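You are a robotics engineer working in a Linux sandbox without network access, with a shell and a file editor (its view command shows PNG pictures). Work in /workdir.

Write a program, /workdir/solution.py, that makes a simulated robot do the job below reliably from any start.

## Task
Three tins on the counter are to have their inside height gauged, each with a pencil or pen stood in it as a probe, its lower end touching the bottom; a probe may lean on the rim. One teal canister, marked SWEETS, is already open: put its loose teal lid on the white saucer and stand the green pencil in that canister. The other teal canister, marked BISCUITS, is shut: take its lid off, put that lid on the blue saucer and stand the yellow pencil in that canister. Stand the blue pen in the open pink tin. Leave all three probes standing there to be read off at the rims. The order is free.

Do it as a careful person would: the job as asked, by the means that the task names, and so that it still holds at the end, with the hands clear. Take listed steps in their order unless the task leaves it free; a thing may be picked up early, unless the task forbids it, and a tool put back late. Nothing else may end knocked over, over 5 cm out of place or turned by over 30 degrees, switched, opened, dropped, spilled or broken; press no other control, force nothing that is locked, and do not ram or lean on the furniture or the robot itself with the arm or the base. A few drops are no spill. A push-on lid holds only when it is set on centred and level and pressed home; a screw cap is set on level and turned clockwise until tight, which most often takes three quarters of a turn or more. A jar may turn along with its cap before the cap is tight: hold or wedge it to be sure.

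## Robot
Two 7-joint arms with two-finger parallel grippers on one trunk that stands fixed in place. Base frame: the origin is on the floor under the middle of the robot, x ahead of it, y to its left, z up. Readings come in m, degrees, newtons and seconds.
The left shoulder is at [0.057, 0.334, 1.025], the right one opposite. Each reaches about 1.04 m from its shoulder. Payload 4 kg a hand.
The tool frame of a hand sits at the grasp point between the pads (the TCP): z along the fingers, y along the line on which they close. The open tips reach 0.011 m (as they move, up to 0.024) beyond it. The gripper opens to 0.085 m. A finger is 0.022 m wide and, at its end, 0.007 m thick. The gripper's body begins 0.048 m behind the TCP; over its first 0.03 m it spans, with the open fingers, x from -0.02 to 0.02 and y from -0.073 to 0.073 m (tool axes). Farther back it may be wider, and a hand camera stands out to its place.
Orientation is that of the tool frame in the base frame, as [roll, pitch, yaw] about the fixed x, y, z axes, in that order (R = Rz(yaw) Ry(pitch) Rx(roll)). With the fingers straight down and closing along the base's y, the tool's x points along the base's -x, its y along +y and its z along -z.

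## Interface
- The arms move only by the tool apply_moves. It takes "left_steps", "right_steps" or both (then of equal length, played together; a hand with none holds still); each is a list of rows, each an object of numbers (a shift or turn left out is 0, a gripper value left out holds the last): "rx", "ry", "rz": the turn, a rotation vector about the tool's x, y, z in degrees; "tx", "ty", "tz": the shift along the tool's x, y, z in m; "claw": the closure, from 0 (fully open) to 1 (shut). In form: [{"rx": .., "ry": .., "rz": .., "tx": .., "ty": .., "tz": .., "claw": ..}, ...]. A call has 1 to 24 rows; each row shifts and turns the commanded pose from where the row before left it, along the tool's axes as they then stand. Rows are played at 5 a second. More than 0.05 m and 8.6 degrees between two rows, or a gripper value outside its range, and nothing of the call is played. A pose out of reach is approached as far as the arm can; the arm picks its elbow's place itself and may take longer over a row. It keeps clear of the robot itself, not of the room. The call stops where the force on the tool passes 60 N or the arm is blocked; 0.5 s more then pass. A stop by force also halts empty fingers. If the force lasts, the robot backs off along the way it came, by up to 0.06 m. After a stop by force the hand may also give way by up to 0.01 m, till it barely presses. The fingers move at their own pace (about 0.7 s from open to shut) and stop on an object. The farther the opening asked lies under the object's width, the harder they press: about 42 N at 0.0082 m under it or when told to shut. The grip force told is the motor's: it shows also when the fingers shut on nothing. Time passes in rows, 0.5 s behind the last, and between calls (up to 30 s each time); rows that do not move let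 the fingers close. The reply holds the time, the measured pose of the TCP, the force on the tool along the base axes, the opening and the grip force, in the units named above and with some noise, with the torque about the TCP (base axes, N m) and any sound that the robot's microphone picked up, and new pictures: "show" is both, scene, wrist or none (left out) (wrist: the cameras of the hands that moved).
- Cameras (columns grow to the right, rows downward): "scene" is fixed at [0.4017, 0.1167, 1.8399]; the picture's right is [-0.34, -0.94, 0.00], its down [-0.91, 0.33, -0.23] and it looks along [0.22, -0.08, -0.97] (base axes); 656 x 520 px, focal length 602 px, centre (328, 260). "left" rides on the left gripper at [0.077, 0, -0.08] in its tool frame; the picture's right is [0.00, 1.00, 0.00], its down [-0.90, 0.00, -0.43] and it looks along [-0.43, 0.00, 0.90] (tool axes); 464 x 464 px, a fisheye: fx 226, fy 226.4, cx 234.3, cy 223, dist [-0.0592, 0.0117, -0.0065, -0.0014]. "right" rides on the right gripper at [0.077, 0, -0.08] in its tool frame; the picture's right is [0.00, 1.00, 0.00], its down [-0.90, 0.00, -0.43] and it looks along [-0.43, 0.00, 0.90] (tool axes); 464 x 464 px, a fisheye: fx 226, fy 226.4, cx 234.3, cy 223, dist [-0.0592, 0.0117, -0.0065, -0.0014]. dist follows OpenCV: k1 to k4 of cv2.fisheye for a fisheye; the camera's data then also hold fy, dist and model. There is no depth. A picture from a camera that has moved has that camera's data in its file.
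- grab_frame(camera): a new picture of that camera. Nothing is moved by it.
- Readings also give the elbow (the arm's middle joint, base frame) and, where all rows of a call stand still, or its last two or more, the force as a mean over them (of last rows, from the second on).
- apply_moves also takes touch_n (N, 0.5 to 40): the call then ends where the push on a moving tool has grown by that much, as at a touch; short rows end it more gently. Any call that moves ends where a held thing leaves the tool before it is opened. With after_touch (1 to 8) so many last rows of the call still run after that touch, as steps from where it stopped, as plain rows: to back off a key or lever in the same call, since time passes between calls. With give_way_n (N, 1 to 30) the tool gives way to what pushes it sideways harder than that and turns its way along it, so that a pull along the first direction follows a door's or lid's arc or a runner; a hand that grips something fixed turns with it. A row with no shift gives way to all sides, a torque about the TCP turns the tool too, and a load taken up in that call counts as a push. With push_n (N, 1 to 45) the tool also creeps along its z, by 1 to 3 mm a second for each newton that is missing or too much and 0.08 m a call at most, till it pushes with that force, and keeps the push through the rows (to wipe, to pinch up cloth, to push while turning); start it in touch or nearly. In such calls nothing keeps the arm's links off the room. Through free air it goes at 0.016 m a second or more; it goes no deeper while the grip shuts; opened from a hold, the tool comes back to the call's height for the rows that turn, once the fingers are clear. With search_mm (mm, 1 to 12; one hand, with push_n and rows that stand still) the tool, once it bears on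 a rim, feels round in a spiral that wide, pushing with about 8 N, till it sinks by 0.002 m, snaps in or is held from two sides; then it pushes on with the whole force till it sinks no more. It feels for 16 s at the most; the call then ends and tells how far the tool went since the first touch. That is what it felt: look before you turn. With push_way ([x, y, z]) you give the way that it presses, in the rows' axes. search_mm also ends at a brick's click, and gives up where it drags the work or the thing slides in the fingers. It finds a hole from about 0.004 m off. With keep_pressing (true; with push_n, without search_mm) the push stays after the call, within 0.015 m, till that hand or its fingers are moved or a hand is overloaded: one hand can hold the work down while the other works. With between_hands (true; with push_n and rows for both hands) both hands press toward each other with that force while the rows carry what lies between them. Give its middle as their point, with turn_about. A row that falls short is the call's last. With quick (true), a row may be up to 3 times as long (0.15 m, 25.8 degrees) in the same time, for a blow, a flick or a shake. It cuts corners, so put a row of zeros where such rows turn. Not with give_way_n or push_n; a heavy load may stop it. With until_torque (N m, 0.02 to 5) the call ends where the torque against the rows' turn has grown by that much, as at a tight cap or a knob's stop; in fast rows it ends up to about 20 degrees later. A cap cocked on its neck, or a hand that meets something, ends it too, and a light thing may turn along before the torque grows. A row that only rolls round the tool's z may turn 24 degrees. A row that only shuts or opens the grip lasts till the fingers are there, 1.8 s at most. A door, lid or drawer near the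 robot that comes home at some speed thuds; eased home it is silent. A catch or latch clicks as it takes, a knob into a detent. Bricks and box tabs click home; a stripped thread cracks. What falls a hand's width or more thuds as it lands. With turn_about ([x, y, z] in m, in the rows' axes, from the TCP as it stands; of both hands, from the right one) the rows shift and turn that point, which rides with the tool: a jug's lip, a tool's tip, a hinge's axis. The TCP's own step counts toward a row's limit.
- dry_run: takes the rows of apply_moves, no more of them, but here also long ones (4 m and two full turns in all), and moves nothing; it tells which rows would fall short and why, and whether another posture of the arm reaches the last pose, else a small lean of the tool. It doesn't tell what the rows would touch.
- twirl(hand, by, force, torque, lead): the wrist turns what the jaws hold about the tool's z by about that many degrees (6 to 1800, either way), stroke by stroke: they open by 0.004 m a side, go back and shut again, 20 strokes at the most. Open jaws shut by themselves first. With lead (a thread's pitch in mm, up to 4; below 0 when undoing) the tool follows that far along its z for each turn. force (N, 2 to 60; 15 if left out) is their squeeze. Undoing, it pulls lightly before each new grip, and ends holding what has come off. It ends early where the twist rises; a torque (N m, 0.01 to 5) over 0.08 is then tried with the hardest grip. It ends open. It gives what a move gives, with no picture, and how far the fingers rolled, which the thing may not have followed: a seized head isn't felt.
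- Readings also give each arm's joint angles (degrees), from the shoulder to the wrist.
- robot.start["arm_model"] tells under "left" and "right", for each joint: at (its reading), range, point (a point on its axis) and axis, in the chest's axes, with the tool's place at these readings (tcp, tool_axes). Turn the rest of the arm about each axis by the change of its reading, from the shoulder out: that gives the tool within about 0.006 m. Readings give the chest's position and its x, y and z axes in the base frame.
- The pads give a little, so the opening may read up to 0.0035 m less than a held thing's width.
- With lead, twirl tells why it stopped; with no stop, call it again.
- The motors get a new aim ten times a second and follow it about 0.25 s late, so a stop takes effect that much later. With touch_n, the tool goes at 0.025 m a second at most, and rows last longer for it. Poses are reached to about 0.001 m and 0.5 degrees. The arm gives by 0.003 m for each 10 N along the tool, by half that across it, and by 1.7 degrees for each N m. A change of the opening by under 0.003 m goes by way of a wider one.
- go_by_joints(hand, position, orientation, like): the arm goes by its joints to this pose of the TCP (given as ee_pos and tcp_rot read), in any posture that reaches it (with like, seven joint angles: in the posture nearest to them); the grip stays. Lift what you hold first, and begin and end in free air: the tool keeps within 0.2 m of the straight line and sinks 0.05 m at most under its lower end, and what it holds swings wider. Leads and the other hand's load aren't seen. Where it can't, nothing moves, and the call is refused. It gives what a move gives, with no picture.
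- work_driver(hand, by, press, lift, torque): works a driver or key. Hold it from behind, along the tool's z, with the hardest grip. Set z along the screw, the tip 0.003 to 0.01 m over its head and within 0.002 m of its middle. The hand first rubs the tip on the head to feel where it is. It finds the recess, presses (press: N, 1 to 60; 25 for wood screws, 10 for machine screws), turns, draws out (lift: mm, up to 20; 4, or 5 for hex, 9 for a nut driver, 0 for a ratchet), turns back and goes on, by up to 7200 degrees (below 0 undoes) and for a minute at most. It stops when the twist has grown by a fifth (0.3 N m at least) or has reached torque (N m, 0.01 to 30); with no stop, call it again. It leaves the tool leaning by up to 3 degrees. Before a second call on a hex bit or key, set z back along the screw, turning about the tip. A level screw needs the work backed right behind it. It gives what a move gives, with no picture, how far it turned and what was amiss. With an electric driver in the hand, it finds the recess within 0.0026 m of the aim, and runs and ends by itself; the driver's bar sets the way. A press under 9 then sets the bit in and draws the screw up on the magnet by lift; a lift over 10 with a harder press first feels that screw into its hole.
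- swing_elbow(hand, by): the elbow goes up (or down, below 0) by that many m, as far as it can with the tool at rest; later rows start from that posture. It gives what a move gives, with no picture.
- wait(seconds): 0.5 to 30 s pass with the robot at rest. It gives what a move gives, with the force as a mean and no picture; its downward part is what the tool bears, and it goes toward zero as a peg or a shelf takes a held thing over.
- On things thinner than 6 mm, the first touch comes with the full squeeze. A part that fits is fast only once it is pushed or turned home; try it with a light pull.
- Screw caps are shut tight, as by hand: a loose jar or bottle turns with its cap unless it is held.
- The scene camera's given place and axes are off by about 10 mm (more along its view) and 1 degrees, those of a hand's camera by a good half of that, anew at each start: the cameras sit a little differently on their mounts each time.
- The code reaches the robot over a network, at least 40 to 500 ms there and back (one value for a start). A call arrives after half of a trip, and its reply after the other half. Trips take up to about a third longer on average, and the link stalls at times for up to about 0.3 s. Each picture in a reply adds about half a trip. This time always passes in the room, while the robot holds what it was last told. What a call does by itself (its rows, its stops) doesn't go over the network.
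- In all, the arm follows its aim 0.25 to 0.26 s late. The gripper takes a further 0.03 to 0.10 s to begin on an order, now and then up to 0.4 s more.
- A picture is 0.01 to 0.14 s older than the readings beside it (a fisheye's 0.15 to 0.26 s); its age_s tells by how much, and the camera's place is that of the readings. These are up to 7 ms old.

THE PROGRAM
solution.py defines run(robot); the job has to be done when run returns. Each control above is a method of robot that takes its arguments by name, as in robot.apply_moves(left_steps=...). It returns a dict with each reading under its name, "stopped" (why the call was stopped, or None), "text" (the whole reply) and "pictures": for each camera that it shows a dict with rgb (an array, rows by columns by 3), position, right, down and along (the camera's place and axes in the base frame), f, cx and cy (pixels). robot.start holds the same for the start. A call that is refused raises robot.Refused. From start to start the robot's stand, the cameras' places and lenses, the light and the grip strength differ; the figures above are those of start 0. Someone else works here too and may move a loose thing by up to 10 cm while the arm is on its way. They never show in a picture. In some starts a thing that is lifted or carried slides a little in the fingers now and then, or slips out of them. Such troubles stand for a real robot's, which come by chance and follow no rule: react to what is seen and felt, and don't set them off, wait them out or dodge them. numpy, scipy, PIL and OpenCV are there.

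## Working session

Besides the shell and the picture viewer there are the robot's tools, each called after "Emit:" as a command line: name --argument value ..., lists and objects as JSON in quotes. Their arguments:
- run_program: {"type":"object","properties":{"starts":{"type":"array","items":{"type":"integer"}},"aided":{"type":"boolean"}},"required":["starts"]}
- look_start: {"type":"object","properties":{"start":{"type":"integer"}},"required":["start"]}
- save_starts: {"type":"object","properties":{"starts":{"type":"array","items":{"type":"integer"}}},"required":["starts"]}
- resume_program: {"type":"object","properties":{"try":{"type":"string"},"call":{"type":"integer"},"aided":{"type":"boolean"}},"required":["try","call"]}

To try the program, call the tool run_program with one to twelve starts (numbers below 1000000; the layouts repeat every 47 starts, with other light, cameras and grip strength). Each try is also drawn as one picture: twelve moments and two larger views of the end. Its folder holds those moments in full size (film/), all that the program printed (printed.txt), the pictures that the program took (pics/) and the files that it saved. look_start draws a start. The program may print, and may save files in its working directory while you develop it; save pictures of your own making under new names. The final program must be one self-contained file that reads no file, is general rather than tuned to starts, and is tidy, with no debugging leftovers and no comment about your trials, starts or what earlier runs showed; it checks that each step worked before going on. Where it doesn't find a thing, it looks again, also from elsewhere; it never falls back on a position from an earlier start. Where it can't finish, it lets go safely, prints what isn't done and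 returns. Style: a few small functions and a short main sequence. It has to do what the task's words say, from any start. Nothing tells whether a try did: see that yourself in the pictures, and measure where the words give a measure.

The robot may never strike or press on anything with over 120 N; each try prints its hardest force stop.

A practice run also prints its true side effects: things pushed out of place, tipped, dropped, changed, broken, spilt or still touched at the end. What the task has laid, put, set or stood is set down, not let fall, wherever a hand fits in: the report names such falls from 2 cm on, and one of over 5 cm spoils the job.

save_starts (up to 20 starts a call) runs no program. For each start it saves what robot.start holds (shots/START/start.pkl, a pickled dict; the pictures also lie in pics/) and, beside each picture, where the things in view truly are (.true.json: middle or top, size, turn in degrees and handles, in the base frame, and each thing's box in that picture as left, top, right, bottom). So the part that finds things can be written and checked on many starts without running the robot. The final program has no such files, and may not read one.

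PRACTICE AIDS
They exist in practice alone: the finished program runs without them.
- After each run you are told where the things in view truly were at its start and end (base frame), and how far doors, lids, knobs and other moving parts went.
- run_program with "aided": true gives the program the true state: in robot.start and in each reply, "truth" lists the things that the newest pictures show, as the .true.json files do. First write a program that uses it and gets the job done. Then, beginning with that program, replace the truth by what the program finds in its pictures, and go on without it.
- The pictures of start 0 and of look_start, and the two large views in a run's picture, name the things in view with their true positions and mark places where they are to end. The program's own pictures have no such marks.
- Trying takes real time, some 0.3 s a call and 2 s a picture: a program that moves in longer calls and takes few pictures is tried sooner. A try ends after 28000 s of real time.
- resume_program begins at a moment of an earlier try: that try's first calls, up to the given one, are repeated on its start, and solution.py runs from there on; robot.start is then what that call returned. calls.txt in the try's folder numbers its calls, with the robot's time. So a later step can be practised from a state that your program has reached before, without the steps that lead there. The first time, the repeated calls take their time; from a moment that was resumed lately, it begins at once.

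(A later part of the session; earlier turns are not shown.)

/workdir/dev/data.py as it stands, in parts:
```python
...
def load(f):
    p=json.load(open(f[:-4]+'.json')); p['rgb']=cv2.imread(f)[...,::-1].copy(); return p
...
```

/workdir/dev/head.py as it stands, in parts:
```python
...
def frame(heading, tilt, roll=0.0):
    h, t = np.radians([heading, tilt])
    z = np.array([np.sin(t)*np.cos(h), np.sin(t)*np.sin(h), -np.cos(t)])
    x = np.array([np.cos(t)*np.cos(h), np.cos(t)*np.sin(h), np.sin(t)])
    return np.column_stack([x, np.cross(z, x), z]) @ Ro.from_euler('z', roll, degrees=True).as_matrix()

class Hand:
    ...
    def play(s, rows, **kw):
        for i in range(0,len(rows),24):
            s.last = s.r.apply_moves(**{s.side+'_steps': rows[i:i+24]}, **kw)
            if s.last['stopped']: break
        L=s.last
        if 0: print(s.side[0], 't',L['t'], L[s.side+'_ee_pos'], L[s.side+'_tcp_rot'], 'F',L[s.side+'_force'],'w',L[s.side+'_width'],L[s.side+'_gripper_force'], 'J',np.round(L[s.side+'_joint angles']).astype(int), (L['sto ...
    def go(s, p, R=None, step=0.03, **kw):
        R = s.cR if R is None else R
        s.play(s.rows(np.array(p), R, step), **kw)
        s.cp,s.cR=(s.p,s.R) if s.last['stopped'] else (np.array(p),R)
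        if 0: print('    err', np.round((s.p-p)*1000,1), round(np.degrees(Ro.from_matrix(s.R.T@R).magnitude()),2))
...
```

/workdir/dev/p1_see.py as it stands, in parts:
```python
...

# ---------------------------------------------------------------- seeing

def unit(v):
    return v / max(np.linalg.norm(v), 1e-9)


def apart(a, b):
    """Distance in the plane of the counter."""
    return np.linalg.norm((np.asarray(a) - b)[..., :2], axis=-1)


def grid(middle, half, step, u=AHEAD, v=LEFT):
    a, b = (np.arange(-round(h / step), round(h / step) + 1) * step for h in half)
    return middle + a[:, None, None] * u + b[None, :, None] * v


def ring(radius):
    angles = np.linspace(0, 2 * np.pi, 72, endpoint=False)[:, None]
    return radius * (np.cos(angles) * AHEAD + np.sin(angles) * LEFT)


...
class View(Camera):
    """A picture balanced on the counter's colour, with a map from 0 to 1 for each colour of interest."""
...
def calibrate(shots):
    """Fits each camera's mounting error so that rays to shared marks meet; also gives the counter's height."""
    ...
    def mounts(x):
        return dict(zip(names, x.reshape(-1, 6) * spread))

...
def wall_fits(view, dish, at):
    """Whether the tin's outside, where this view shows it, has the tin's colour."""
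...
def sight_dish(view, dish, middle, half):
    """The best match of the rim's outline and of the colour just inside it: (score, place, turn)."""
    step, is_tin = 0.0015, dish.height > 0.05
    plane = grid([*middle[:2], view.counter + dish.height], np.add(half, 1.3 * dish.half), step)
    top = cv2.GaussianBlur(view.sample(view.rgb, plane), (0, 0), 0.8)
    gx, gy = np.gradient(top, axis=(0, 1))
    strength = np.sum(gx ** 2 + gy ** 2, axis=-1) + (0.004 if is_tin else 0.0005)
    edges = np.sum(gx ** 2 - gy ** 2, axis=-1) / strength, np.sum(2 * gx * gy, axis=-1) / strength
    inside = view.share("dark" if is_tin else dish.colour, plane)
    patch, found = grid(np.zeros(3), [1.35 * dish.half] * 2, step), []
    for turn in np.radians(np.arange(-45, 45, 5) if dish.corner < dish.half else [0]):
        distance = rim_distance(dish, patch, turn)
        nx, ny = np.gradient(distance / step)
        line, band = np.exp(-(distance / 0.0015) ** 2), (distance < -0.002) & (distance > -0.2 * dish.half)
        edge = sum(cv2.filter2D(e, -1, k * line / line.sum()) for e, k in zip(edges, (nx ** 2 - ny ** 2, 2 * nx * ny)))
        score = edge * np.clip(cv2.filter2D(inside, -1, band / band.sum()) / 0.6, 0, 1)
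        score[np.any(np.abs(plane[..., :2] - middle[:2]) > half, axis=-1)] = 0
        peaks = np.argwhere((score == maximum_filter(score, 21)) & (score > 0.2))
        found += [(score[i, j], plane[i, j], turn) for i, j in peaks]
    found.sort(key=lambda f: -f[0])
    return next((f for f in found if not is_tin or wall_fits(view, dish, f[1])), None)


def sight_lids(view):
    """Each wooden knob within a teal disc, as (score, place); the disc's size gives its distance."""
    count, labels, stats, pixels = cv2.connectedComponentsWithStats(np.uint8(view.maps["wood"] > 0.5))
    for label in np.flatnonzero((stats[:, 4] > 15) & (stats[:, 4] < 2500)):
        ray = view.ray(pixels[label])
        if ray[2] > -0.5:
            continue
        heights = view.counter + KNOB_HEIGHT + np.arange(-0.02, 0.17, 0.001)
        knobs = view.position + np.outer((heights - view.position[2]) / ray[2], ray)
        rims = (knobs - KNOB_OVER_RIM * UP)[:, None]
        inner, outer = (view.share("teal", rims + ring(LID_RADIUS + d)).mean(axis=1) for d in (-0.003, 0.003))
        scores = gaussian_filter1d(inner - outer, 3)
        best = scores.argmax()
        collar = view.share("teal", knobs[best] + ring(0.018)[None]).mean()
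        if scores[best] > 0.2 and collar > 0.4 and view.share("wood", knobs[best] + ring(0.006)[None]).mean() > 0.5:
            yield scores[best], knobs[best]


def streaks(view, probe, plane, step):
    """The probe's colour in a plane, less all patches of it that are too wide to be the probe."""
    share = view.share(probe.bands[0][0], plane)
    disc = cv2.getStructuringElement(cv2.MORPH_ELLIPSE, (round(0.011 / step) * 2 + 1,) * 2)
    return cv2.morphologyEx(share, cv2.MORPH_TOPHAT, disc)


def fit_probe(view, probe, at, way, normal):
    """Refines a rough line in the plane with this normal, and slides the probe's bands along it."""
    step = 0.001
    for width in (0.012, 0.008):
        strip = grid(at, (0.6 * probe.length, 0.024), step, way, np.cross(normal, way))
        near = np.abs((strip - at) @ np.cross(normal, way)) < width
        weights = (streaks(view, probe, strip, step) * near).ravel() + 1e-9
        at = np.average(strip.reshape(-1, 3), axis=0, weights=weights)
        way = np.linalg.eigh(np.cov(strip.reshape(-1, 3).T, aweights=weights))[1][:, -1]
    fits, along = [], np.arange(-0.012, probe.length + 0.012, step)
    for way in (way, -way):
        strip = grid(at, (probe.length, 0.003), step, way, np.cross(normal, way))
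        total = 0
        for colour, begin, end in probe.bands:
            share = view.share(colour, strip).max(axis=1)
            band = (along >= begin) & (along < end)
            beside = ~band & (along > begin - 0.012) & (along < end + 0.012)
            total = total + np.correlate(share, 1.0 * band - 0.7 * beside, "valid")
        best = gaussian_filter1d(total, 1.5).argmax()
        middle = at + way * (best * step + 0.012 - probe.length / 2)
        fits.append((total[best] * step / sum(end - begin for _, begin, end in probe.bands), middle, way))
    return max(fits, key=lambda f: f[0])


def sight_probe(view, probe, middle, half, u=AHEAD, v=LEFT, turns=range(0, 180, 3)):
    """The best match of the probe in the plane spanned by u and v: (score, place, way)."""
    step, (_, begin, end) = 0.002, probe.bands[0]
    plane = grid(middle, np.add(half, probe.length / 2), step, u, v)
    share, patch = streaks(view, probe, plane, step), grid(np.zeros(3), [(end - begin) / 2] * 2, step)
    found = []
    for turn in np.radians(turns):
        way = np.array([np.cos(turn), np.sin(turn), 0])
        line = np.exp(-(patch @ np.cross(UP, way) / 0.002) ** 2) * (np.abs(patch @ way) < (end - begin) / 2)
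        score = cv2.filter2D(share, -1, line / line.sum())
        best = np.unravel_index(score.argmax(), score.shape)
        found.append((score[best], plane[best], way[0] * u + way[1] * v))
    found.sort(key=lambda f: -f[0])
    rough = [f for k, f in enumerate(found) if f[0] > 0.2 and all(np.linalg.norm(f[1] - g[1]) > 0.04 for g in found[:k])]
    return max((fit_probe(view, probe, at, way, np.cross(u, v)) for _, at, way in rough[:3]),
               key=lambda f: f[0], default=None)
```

View /workdir/start0/pics/000_scene.png

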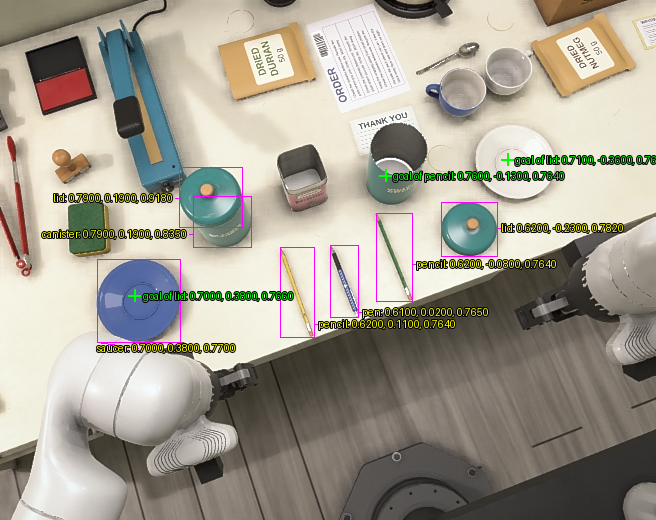

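```bash
cd /workdir; cp dev/head.py solution.py; cat >> solution.py <<'E'
def run(robot):
    h=Hand(robot,'left')
    h.go([0.6,0.3,1.15],frame(0,0,180)); print(h.p)
    rows=h.rows(np.array([0.9,0.3,1.15]),h.cR)
    r=robot.dry_run(left_steps=rows); print({k:v for k,v in r.items()})
    h.go([0.9,0.3,1.15]); print(h.p,h.last['left_tcp_rot'],h.last['stopped'],h.last['text'][-400:])
    h.go([0.7,0.3,1.15]); print(h.p,h.last['left_tcp_rot'],h.last['stopped'])
    h.cp,h.cR=h.p,h.R
    h.go([0.55,0.3,1.15],frame(0,0,180)); print(h.p,h.last['left_tcp_rot'],h.last['left_joint angles'])
    rows=[dict(rz=7.5)]*12
    r=robot.dry_run(left_steps=rows); print(r['text'])
    h.play(rows); print(h.p,h.last['left_tcp_rot'],h.last['left_joint angles'],h.last['stopped'],h.last['text'][-300:])
    h.play([dict(rz=-7.5)]*12); print(h.p,h.last['left_tcp_rot'],h.last['left_joint angles'])
E
```

```text
(no output)
```

Emit:
run_program --starts '[4]' --aided true

```text
start 4: the program ran to its end; ended at 12 s after 8 calls; force stops 0; side effects: none; picture: runs/011_start4/film.png
truly, at the start (base frame, m): canister middle [0.74, 0.19, 0.835], turned -90.0 degrees; pencil middle [0.57, 0.11, 0.764], turned 0.0 degrees; pencil middle [0.57, -0.08, 0.764], turned 0.0 degrees; jar top [0.71, -0.13, 0.764], turned -90.0 degrees; pen middle [0.56, 0.02, 0.765], turned 0.0 degrees; tea top [0.75, 0.03, 0.764], turned -90.0 degrees; lid middle [0.57, -0.23, 0.782], turned -90.0 degrees; saucer top [0.66, -0.36, 0.766], turned -90.0 degrees; lid middle [0.74, 0.19, 0.918], turned -90.0 degrees; saucer top [0.65, 0.38, 0.766], turned -90.0 degrees; canister middle [0.71, -0.13, 0.835], turned -90.0 degrees; saucer middle [0.65, 0.38, 0.77], turned -90.0 degrees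; saucer middle [0.66, -0.36, 0.77], turned -90.0 degrees; tea tin middle [0.75, 0.03, 0.816], turned -90.0 degrees
truly, at the end (base frame, m): canister middle [0.74, 0.19, 0.835], turned -90.0 degrees; pencil middle [0.57, 0.11, 0.764], turned 0.0 degrees; pencil middle [0.57, -0.08, 0.764], turned 0.0 degrees; jar top [0.71, -0.13, 0.764], turned -90.0 degrees; pen middle [0.56, 0.02, 0.765], turned 0.0 degrees; tea top [0.75, 0.03, 0.764], turned -90.0 degrees; lid middle [0.57, -0.23, 0.782], turned -90.0 degrees; saucer top [0.66, -0.36, 0.766], turned -90.0 degrees; lid middle [0.74, 0.19, 0.918], turned -90.0 degrees; saucer top [0.65, 0.38, 0.766], turned -90.0 degrees; canister middle [0.71, -0.13, 0.835], turned -90.0 degrees; saucer middle [0.65, 0.38, 0.77], turned -90.0 degrees; saucer middle [0.66, -0.36, 0.77], turned -90.0 degrees; tea tin middle [0.75, 0.03, 0.816], turned -90.0 degrees
truly, parts that move: sealer timer dial turns from 0 (shut) to 180 (open) degrees: 0 at the start, 0 to 0 on the way, 0 at the end; sealer arm turns from -24 (shut) to 0 (open) degrees: -24 at the start, -24 to -24 on the way, -24 at the end
 'size': [0.101, 0.101, 0.044], 'yaw': -90.0, 'tilt': 0, 'foot_top_z': [0.76, 0.804], 'handles': [[0.57, -0.23, 0.799]]}, {'name': 'saucer', 'top': [0.66, -0.36, 0.766], 'size': [0.07, 0.07], 'yaw': -90.0}, {'name': 'lid', 'centre': [0.74, 0.19, 0.918], 'size': [0.101, 0.101, 0.044], 'yaw': -90.0, 'tilt': 0, 'foot_top_z': [0.896, 0.94], 'handles': [[0.74, 0.19, 0.935]]}, {'name': 'saucer', 'top': [0.65, 0.38, 0.766], 'size': [0.07, 0.07], 'yaw': -90.0}, {'name': 'canister', 'centre': [0.71, -0.13, 0.835], 'size': [0.096, 0.096, 0.15], 'yaw': -90.0, 'tilt': 0, 'foot_top_z': [0.76, 0.91]}, {'name': 'saucer', 'centre': [0.65, 0.38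, 0.77], 'size': [0.15, 0.148, 0.02], 'yaw': -90.0, 'tilt': 0, 'foot_top_z': [0.76, 0.78]}, {'name': 'sealer timer dial', 'centre': [0.831, 0.27, 0.788], 'handles': [[0.829, 0.27, 0.788]], 'moves': 'turns', 'axis': [1.0, 0.0, 0.0], 'pivot': [0.84, 0.27, 0.788], 'now': 0.0, 'shut_open': [0.0, 180.0]}, {'name': 'saucer', 'centre': [0.66, -0.36, 0.77], 'size': [0.15, 0.148, 0.02], 'yaw': -90.0, 'tilt': 0, 'foot_top_z': [0.76, 0.78]}, {'name': 'tea tin', 'centre': [0.75, 0.03, 0.816], 'size': [0.074, 0.074, 0.113], 'yaw': -90.0, 'tilt': 0, 'foot_top_z': [0.76, 0.873]}], 'pictures': {}}
[0.639  0.2999 1.1517] [-180.0, 0.1, -180.0] None 180.0, 0.0, -180.0]
right_force: [0.1, 0.3, 1.0]
right_wrist_torque: [0.01, -0.02, 0.01]
right_width: 0.0853
right_gripper_force: 0.1
right_joint angles: [3.2, 18.8, -34.0, 79.7, 10.4, 84.6, 143.2]
right_elbow: [0.1909, -0.3276, 1.4241]
left joints allow a turn about the tool's z of: [0.0, -350.0]
chest position: [0.0, 0.0001, 1.0246]
chest axes: [[1.0, 0.0, 0.0], [0.0, 1.0, 0.0], [0.0, 0.0, 1.0]]
[0.4408 0.3005 1.1479] [-180.0, 0.2, -179.9] None
[0.5476 0.2984 1.1512] [-179.9, -0.1, 180.0] [-16.9, 30.6, -43.8, 53.3, 21.1, 102.8, 162.2]
left hand would fall short: row 5, 6, 7, 8, 9, 10, 11, 12 (row 5: joint 6, 7 at its end (1 is at the shoulder); short by 0.001 m and 4.0 degrees; another posture of the arm reaches the last pose)
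[0.5484 0.2991 1.1514] [-179.9, 0.2, 146.1] [-25.5, 48.1, -95.9, 53.0, 56.5, 117.4, 175.6] None : 0.0853
right_gripper_force: 0.0
right_joint angles: [3.2, 18.7, -34.0, 79.7, 10.4, 84.6, 143.2]
right_elbow: [0.1909, -0.3276, 1.4241]
left joints allow a turn about the tool's z of: [0.0, -360.0]
chest position: [0.0, 0.0001, 1.0246]
chest axes: [[1.0, 0.0, 0.0], [0.0, 1.0, 0.0], [0.0, 0.0, 1.0]]
[0.5489 0.2986 1.1514] [179.8, 0.0, -123.4] [-23.5, 37.4, -67.9, 52.6, 36.2, 107.7, 96.4]
```

```bash
cd /workdir
python3 - <<'E'
import pickle,numpy as np
for s in (0,1,2,7,13):
    d=pickle.load(open(f'shots/{s}/start.pkl','rb'))
    print(s,d['chest position'],d['left_ee_pos'],d['right_ee_pos'],d['left_tcp_rot'],d['left_joint angles'][6],d['right_joint angles'][6])
print([k for k in d]); m=d['arm_model']['left']; print(m if len(str(m))<1500 else str(m)[:1500])
E
ls runs/010_start1/pics runs/004_start0/pics | head -80 | tr '\n' ' '
```

```text
0 [-0.0002, -0.0, 1.0247] [0.475, 0.2642, 1.0584] [0.4228, -0.181, 1.139] [180.0, 0.0, -180.0] 141.6 147.6
1 [-0.0001, 0.0001, 1.0249] [0.4874, 0.3643, 1.0495] [0.4382, -0.1394, 1.1423] [-180.0, 0.0, 180.0] 148.4 145.3
2 [-0.0, 0.0001, 1.0249] [0.3989, 0.2288, 1.1433] [0.4431, -0.1228, 1.0812] [180.0, 0.0, -180.0] 161.2 142.0
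7 [-0.0001, -0.0, 1.0248] [0.419, 0.1897, 1.1033] [0.4367, -0.1433, 1.1285] [-180.0, 0.0, -180.0] 149.7 145.4
13 [0.0, 0.0, 1.0248] [0.4017, 0.2234, 1.1184] [0.4346, -0.1506, 1.1199] [180.0, 0.0, 180.0] 159.7 142.9
['stopped', 'text', 't', 'left_ee_pos', 'left_tcp_rot', 'left_force', 'left_wrist_torque', 'left_width', 'left_gripper_force', 'left_joint angles', 'left_elbow', 'right_ee_pos', 'right_tcp_rot', 'right_force', 'right_wrist_torque', 'right_width', 'right_gripper_force', 'right_joint angles', 'right_elbow', 'chest position', 'chest axes', 'pictures', 'arm_model']
{'at': [-3.02, 7.18, -23.33, 86.15, 2.84, 87.26, 159.73], 'range': [[-175.0, 175.0], [-126.0, 126.0], [-175.0, 175.0], [2.0, 145.0], [-175.0, 175.0], [-117.0, 117.0], [-175.0, 175.0]], 'point': [[0.06, 0.33, -0.1284], [0.0597, 0.3354, 0.0], [0.0856, 0.3431, 0.2087], [0.1097, 0.3385, 0.4178], [0.3028, 0.2604, 0.4081], [0.402, 0.2235, 0.403], [0.4019, 0.2234, 0.2356]], 'axis': [[0.0, 0.0, -1.0], [-0.0526, 0.9986, 0.0], [0.1248, 0.0066, 0.9922], [0.344, 0.9377, -0.0495], [0.9369, -0.3462, -0.0479], [0.3466, 0.938, 0.0001], [-0.0001, 0.0001, -1.0]], 'slides': [False, False, False, False, False, False, False], 'tcp': [0.4019, 0.2234, 0.0935], 'tool_axes': [[-1.0, 0.0001, 0.0001], [0.0001, 1.0, 0.0001], [-0.0001, 0.0001, -1.0]]}
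runs/004_start0/pics: 056_right.json 056_right.png 059_right.json 059_right.png 064_right.json 064_right.png 067_right.json 067_right.png 070_right.json 070_right.png 073_right.json 073_right.png 075_right.json 075_right.png 076_scene.json 076_scene.png 078_right.json 078_right.png 082_right.json 082_right.png 084_right.json 084_right.png 087_right.json 087_right.png 090_scene.json 090_scene.png 094_left.json 094_left.png 097_left.json 097_left.png 102_left.json 102_left.png 105_left.json 105_left.png 108_left.json 108_left.png 110_left.json 110_left.png 113_left.json 113_left.png 114_scene.json 114_scene.png 116_left.json 116_left.png 120_left.json 120_left.png 122_left.json 122_left.png 125_left.json 125_left.png 128_scene.json 128_scene.png 131_left.json 131_left.png 135_left.json 135_left.png 139_left.json 139_left.png 143_left.json 143_left.png 145_left.json 145_left.png 147_left.json 147_left.png 150_left.json 150_left.png 151_scene.json 151_scene.png 153_left.json 153_left.png 157_left.json 157_left.png 159_left.json 159_left.png 162_left.json 162_left.png 164_scene.json 164_scene.png  
```

```bash
cd /workdir/dev; cp p1_see.py p1_old.py; python3 - <<'E'
s=open('p1_see.py').read()
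head_end=s.index('# ---------------------------------------------------------------- seeing')
head='''"""Puts two lids on their saucers and stands three probes in their tins."""
from collections import Counter, namedtuple
from dataclasses import dataclass
from itertools import combinations, pairwise, product

import cv2
import numpy as np
from scipy.ndimage import gaussian_filter1d, maximum_filter, maximum_filter1d
from scipy.optimize import least_squares
from scipy.spatial.transform import Rotation

AHEAD, LEFT, UP = np.eye(3)
COUNTER_GUESS = 0.76
WORK_MIDDLE, WORK_HALF = (0.7, 0.0), (0.34, 0.62)

# Hue, its tolerance and the least saturation, with the counter taken as white.
HUES = {"teal": (183, 13, 0.10), "blue": (224, 14, 0.14), "green": (122, 30, 0.06), "yellow": (47, 9, 0.10),
        "wood": (31, 10, 0.18), "pink": (355, 20, 0.08)}
LID_RADIUS, KNOB_WIDTH, KNOB_OVER_RIM = 0.0505, 0.022, 0.023
KNOB_ON_COUNTER, KNOB_ON_SAUCER, KNOB_ON_CANISTER = 0.039, 0.052, 0.175
TIN_FLOOR = 0.004

Sighting = namedtuple("Sighting", "score at way", defaults=[None])


class Setback(Exception):
    """A step did not work out; everything is looked at afresh before it is tried again."""


'''
body=s[head_end:]
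body=body.replace('''    """The best match of the rim's outline and of the colour just inside it: (score, place, turn)."""
    step, is_tin = 0.0015, dish.height > 0.05
''','''    """Matches of the rim's outline and of the colour just inside it."""
    step, is_tin = 0.0015, dish.is_tin
''').replace('''        found += [(score[i, j], plane[i, j], turn) for i, j in peaks]
    found.sort(key=lambda f: -f[0])
    return next((f for f in found if not is_tin or wall_fits(view, dish, f[1])), None)
''','''        found += [Sighting(score[i, j], plane[i, j]) for i, j in peaks]
    return [f for f in found if not is_tin or wall_fits(view, dish, f.at)]
''')
a=body.index('def sight_lids'); b=body.index('def streaks')
body=body[:a]+'''def sight_lids(view, middle, half):
    """Wooden knobs within teal discs; the size of the disc tells whether it sits on a canister."""
    _, _, stats, pixels = cv2.connectedComponentsWithStats(np.uint8(view.maps["wood"] > 0.5))
    for pixel in pixels[(stats[:, 4] > 15) & (stats[:, 4] < 2500)]:
        ray = view.ray(pixel)
        if ray[2] > -0.5:
            continue
        heights = np.r_[np.arange(-0.015, 0.035, 0.001) + KNOB_ON_COUNTER,
                        np.arange(-0.02, 0.03, 0.001) + KNOB_ON_CANISTER]
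        knobs = view.position + np.outer((view.counter + heights - view.position[2]) / ray[2], ray)
        rims = (knobs - KNOB_OVER_RIM * UP)[:, None]
        inner, outer = (view.share("teal", rims + ring(LID_RADIUS + d)).mean(axis=1) for d in (-0.003, 0.003))
        best = gaussian_filter1d(inner - outer, 3).argmax()
        collar, knob = (view.share(c, knobs[best] + ring(r)[None]).mean() for c, r in (("teal", 0.018), ("wood", 0.006)))
        level = KNOB_ON_CANISTER if heights[best] > 0.1 else KNOB_ON_COUNTER
        at = knobs[best] + ray * (level - heights[best]) / ray[2]
        if collar > 0.4 and knob > 0.5 and np.all(np.abs(at[:2] - middle[:2]) < half):
            yield Sighting((inner - outer)[best], at, ray)


'''+body[b:]
body=body.replace("fits.append((total[best] * step / sum(end - begin for _, begin, end in probe.bands), middle, way))\n    return max(fits, key=lambda f: f[0])",
"yield Sighting(total[best] * step / sum(end - begin for _, begin, end in probe.bands), middle, way)")
body=body.replace("    fits, along = [], np.arange","    along = np.arange")
body=body.replace('''"""The best match of the probe in the plane spanned by u and v: (score, place, way)."""''','''"""Matches of the probe in the plane through `middle` that u and v span."""''')
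body=body.replace('''    return max((fit_probe(view, probe, at, way, np.cross(u, v)) for _, at, way in rough[:3]),
               key=lambda f: f[0], default=None)''','''    return [fit for _, at, way in rough[:3] for fit in fit_probe(view, probe, at, way, np.cross(u, v))]


def shown_inside(view, probe, tin):
    """The length of the probe that shows within the tin's mouth."""
    step = 0.001
    mouth = grid(tin.at, [tin.half + 0.02] * 2, step)
    share = streaks(view, probe, mouth, step) * (apart(mouth, tin.at) < tin.half)
    return np.sum(share > 0.5) * step ** 2 / (2 * probe.radius)''')
things='''

# ---------------------------------------------------------------- the things

@dataclass(eq=False)
class Dish:
    """A saucer or a tin. Its rim is a rounded square (a circle if corner == half); `at` is the rim's middle."""
    name: str
    colour: str
    half: float
    corner: float
    height: float
    at: np.ndarray = None
    FAIR, SURE = 0.3, 0.45

    @property
    def is_tin(self):
        return self.height > 0.05

    def sight(self, view, middle, half):
        return sight_dish(view, self, middle, half)

    def balls(self):
        radius = self.half + 0.42 * (self.half - self.corner) + 0.002
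        return np.array([[*self.at - radius * UP, radius]])


@dataclass(eq=False)
class Lid:
    """`at` is the middle of the knob."""
    name: str
    at: np.ndarray = None
    FAIR, SURE = 0.25, 0.35

    def sight(self, view, middle, half):
        return sight_lids(view, middle, half)

    def balls(self):
        skirt = self.at + ring(LID_RADIUS - 0.012)[::6] + (0.012 - KNOB_ON_COUNTER) * UP
        return np.insert([*skirt, self.at - 0.006 * UP], 3, 0.012, axis=1)


@dataclass(eq=False)
class Probe:
    """Bands are (colour, from, to), measured from the blunt end. `at` is its middle, `way` points to its tip."""
    name: str
    length: float
    radius: float
    bands: tuple
    at: np.ndarray = None
    way: np.ndarray = None
    tin: Dish = None
    FAIR, SURE = 0.6, 0.78

    def sight(self, view, middle, half):
        return sight_probe(view, self, np.array([*middle[:2], view.counter + self.radius]), half)

    def balls(self):
        if self.tin:
            return self.tin.balls() + [0, 0, 0.02, 0.01]
        return np.insert(self.at + np.linspace(-0.5, 0.5, 15)[:, None] * self.length * self.way, 3, self.radius, axis=1)
'''
open('p1_see.py','w').write(head+body+things)
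E
cat > p2_move.py <<'E'


# ---------------------------------------------------------------- moving

REACH, WRIST_BEHIND_TCP, FULL_OPENING = 0.725, 0.31, 0.085
FINGERTIP_CORNERS = np.array([[0.011, 0, 0.024], [-0.011, 0, 0.024]])


@dataclass
class Pose:
    at: np.ndarray
    axes: np.ndarray

    def outer(self, points):
        """Points in tool axes, in the base frame."""
        return self.at + points @ self.axes.T

    def inner(self, points):
        """Points of the base frame, in tool axes."""
        return (points - self.at) @ self.axes

    def shifted(self, by):
        return Pose(self.at + by, self.axes)


@dataclass
class Load:
    """A held thing: the tool's pose and the opening when it was taken, and its middle in tool axes."""
    thing: object
    taken: Pose
    width: float
    at: np.ndarray


def bearing(v):
    return np.degrees(np.arctan2(v[1], v[0]))


def turn_z(degrees):
    return Rotation.from_euler("z", degrees, degrees=True).as_matrix()


def pointing(heading, tilt, roll=0.0):
    """Tool axes for fingers tilted from straight down toward a heading; with no roll the camera is on top."""
    return Rotation.from_euler("ZYZ", [heading, 180 - tilt, 180 + roll], degrees=True).as_matrix()


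def aimed(axes, point, place):
    """The pose that brings a point given in tool axes to a place."""
    return Pose(place - axes @ point, axes)


def glide(start, goal, step=0.03, pivot=np.zeros(3), long_way=False):
    """Poses up to the goal: the pivot (in tool axes) goes straight while the fingers swing over and twist."""
    across = np.cross(start.axes[:, 2], goal.axes[:, 2])
    swing = unit(across) * np.arctan2(np.linalg.norm(across), start.axes[:, 2] @ goal.axes[:, 2])
    twist = bearing(goal.axes[:, 0] @ Rotation.from_rotvec(swing).as_matrix() @ start.axes)
    twist -= 360 * np.sign(twist) * long_way
    begin, end = start.outer(pivot), goal.outer(pivot)
    count = int(max(np.linalg.norm(end - begin) / step, np.hypot(np.degrees(np.linalg.norm(swing)), twist) / 8)) + 1
    return [aimed(Rotation.from_rotvec(swing * u).as_matrix() @ start.axes @ turn_z(twist * u), pivot,
                  begin + u * (end - begin)) for u in np.arange(1, count + 1) / count]


def rows_through(poses):
    return [dict(zip(("tx", "ty", "tz", "rx", "ry", "rz"), map(float, [
        *a.inner(b.at), *Rotation.from_matrix(a.axes.T @ b.axes).as_rotvec(degrees=True)]))) for a, b in pairwise(poses)]


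def hand_balls(opening):
    """Balls (x, y, z, radius) in tool axes that cover the gripper, its camera and the wrist."""
    y = opening / 2
    finger = [(0.006, y + 0.004, 0.018, 0.006), (-0.006, y + 0.004, 0.018, 0.006), (0, y + 0.005, 0.002, 0.011),
              (0, y + 0.012, -0.022, 0.017), (0, 0.04 + y / 3, -0.055, 0.021)]
    body = [(0, 0, -0.075, 0.035), (0, 0, -0.115, 0.05), (0, 0, -0.17, 0.05), (0, 0, -0.24, 0.055), (0, 0, -0.31, 0.06),
            (0.07, 0, -0.095, 0.035), (0.05, 0, -0.17, 0.04)]
    return np.vstack([finger, np.multiply(finger, (1, -1, 1, 1)), body])


def needed_lift(pose, balls, obstacles, margin, floor=-np.inf):
    """How far the tool has to rise for its balls to clear the floor and the column under each obstacle ball."""
    centres, radii = pose.outer(balls[:, :3]), balls[:, 3]
    gaps = np.maximum(apart(centres[:, None], obstacles[:, :3]) - obstacles[:, 3], 0)
    overlap = (radii[:, None] + margin) ** 2 - gaps ** 2
    tops = np.where(overlap > 0, obstacles[:, 2] + obstacles[:, 3] + np.sqrt(np.abs(overlap)), -np.inf)
    return max(np.max(np.maximum(tops.max(axis=1, initial=-np.inf), floor + radii) - centres[:, 2]), 0)


class Hand:
    def __init__(self, robot, side):
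        self.robot, self.side, self.outward = robot, side, 1 if side == "left" else -1
        self.shoulder = np.array([0.057, 0.334 * self.outward, 1.025])
        self.reading, self.load = robot.start, None

    @property
    def pose(self):
        turn = Rotation.from_euler("xyz", self.reading[f"{self.side}_tcp_rot"], degrees=True)
        return Pose(np.array(self.reading[f"{self.side}_ee_pos"]), turn.as_matrix())

    @property
    def width(self):
        return self.reading[f"{self.side}_width"]

    def heading(self, place):
        return bearing(place - self.shoulder)

    def reaches(self, pose):
        return np.linalg.norm(pose.outer(-WRIST_BEHIND_TCP * UP) - self.shoulder) < REACH

    def balls(self):
        balls = hand_balls(self.width)
        if not self.load:
            return balls
        held = self.load.thing.balls()
        return np.vstack([balls, np.column_stack([self.load.taken.inner(held[:, :3]), held[:, 3]])])

    def play(self, rows, **options):
        self.reading = self.robot.apply_moves(**{f"{self.side}_steps": rows}, **options)
        if self.load and (self.width < self.load.width / 2 or "left the tool" in (self.reading["stopped"] or "")):
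            lost, self.load = self.load.thing, None
            lost.at = None
            raise Setback(f"the {lost.name} slipped out of the fingers")

    def can_follow(self, poses):
        some = [poses[k] for k in np.unique(np.linspace(0, len(poses) - 1, 24).astype(int))]
        reply = self.robot.dry_run(**{f"{self.side}_steps": rows_through([self.pose, *some])})
        return "fall short" not in reply["text"]

    def follow(self, poses, **options):
        """Plays the poses in turn; tells whether a touch that was asked for ended the move."""
        while poses:
            poses = glide(self.pose, poses[0], 0.048) + poses[1:]
            now, poses = poses[:24], poses[24:]
            self.play(rows_through([self.pose, *now]), **options)
            if self.reading["stopped"] and options:
                return True
            if (self.reading["stopped"] or np.linalg.norm(self.pose.at - now[-1].at) > 0.015
                    or Rotation.from_matrix(self.pose.axes.T @ now[-1].axes).magnitude() > 0.1):
                raise Setback(f"the {self.side} hand did not get through: {self.reading['stopped'] or 'out of reach'}")
        return False

    def move(self, goal, step=0.03, pivot=np.zeros(3), **options):
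        return self.follow(glide(self.pose, goal, step, pivot), **options)

    def touch_down(self, goal, slack=0.012):
        """Sinks straight to the goal and a little past it, until it touches; gives its height over the goal."""
        self.move(goal.shifted(min(0.035, self.pose.at[2] - goal.at[2]) * UP), 0.02)
        if not self.move(goal.shifted(0.008 * UP), 0.004, touch_n=3):
            self.move(goal.shifted(-slack * UP), 0.001, touch_n=2.5)
        return self.pose.at[2] - goal.at[2]

    def open(self, opening):
        self.load = None
        self.play([{"claw": 1 - opening / FULL_OPENING}])

    def take(self, thing, width):
        self.play([{"claw": 1}])
        if abs(self.width - width) > 0.005:
            missed = self.width
            self.open(width + 0.02)
            raise Setback(f"the fingers shut to {missed:.3f} m, not on the {thing.name}")
        taken = self.pose.shifted(self.pose.axes[:, 1] * self.pose.inner(thing.at)[1])
        self.load = Load(thing, taken, self.width, taken.inner(thing.at))
E
cat > p3_job.py <<'E'


# ---------------------------------------------------------------- the counter as a whole

# Where the left hand looks from, as (place, heading, tilt, roll); the right hand mirrors it.
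LOOKOUTS = [((0.58, 0.14, 1.06), 0, 0, 180), ((0.60, 0.10, 1.05), -20, 20, 100), ((0.64, 0.12, 1.05), -15, 20, 10),
            ((0.60, 0.20, 1.05), -30, 50, -30), ((0.62, 0.34, 1.05), 0, 25, 0), ((0.50, 0.00, 1.05), -35, 35, 0)]
PARKED = (0.42, 0.40, 1.10), 0, 30, 0
TRAVEL_HEIGHT, CARRY_HEIGHT, HOVER = 0.2, 0.025, 0.07


def station(hand, place, heading, tilt, roll):
    return Pose(np.multiply(place, (1, hand.outward, 1)), pointing(heading * hand.outward, tilt, roll * hand.outward))


class Bench:
    """The two hands, and the things on the counter as the pictures last showed them."""

    def __init__(self, robot, things):
        self.robot, self.things, self.hands = robot, things, [Hand(robot, "left"), Hand(robot, "right")]
        self.counter, self.mounts, self.covered = COUNTER_GUESS, {}, set()

    def placed(self):
        held = [hand.load.thing for hand in self.hands if hand.load]
        return [thing for thing in self.things if thing.at is not None and thing not in held]

    def obstacles(self, but=()):
        return np.vstack([np.empty((0, 4))] + [thing.balls() for thing in self.placed() if thing not in but])

    def route(self, hand, goal, floor, long_way):
        """Poses that rise straight, cross over everything in the way and sink straight to the goal."""
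        path = [hand.pose, *glide(hand.pose, goal, pivot=hand.load.at if hand.load else np.zeros(3), long_way=long_way)]
        balls, obstacles = hand.balls(), self.obstacles()
        lifts = maximum_filter1d([needed_lift(pose, balls, obstacles, 0.012, self.counter + floor) for pose in path], 3)
        path = [hand.pose, *(pose.shifted(lift * UP) for pose, lift in zip(path, lifts)), goal]
        return [pose for a, b in pairwise(path) for pose in glide(a, b, 0.045)]

    def travel(self, hand, goal):
        floor = CARRY_HEIGHT if hand.load or apart(hand.pose.at, goal.at) < 0.06 else TRAVEL_HEIGHT
        for long_way in (False, True):
            route = self.route(hand, goal, floor, long_way)
            if hand.can_follow(route):
                return hand.follow(route)
        raise Setback(f"the {hand.side} arm has no way to its goal")

    def park(self, hand):
        self.travel(hand, station(hand, *PARKED))
        if hand.width < FULL_OPENING - 0.005:
            hand.open(FULL_OPENING)

    def tour(self):
        """Brings one camera after the other to where it sees the counter, and yields its name each time."""
        for hand in self.hands:
            for lookout in LOOKOUTS:
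                self.travel(hand, station(hand, *lookout))
                yield hand.side
            self.park(hand)
        yield "scene"

    def picture(self, camera):
        return self.robot.grab_frame(camera=camera)["pictures"][camera]

    def view(self, camera):
        return View(self.picture(camera), self.mounts[camera], self.counter)

    def sighting(self, view, thing, everywhere=False):
        """The best sighting that is no other thing's; far from the last known place it has to be a sure one."""
        others = [other for other in self.placed() if other is not thing]
        if isinstance(thing, Probe):
            for tin in others:
                if isinstance(tin, Dish) and tin.is_tin and tin not in self.covered and shown_inside(view, thing, tin) > 0.008:
                    return Sighting(1.0, tin.at, tin)
        rivals = [other.at for other in others if type(other) is type(thing) and not isinstance(thing, Probe)]
        area = (WORK_MIDDLE, WORK_HALF) if everywhere else (thing.at, (0.12, 0.12))
        return max((s for s in thing.sight(view, *area) if all(apart(s.at, at) > 0.06 for at in rivals)
                    and s.score > (thing.FAIR if not everywhere and apart(s.at, thing.at) < 0.015 else thing.SURE)),
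                   key=lambda s: s.score, default=None)

    def note(self, thing, sighting):
        thing.at = sighting.at
        if isinstance(thing, Probe):
            thing.tin, thing.way = (sighting.way, -UP) if isinstance(sighting.way, Dish) else (None, sighting.way)
        if isinstance(thing, Lid) and thing.at[2] < self.counter + 0.1:
            if any(isinstance(d, Dish) and not d.is_tin and apart(d.at, thing.at) < d.half for d in self.placed()):
                thing.at = thing.at + sighting.way / sighting.way[2] * (KNOB_ON_SAUCER - KNOB_ON_COUNTER)

    def look(self, view):
        """Updates the things that the view shows near their last places, and gives them."""
        seen = set()
        for thing in self.placed():
            if thing not in self.covered and (sighting := self.sighting(view, thing)):
                self.note(thing, sighting)
                seen.add(thing)
        return seen

    def search(self, things, views):
        """Scans the whole counter, view after view, until two views agree on each thing; gives those not found."""
        earlier = {thing: [] for thing in self.things if thing in things}
        for view in views:
            for thing in list(earlier):
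                if sighting := self.sighting(view, thing, everywhere=True):
                    if any(np.linalg.norm(sighting.at - at) < 0.02 for at in earlier[thing]):
                        self.note(thing, sighting)
                        del earlier[thing]
                    else:
                        earlier[thing].append(sighting.at)
            if not earlier:
                break
        return set(earlier)

    def get_bearings(self):
        """Calibrates the cameras on a tour and finds the things in its pictures."""
        shots = [(camera, self.picture(camera)) for camera in self.tour()]
        self.mounts, self.counter = calibrate(shots)
        self.search(set(self.things) - self.covered,
                    (View(picture, self.mounts[camera], self.counter) for camera, picture in reversed(shots)))

    def survey(self, wanted):
        """Looks with the hands out of the way, then from elsewhere for wanted things; gives those not found."""
        for hand in self.hands:
            self.park(hand)
        overview = self.view("scene")
        missing = set(wanted) - self.look(overview)
        if missing:
            missing = self.search(missing, chain([overview], map(self.view, self.tour())))
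            for hand in self.hands:
                self.park(hand)
        return missing
E
```

```text
(no output)
```

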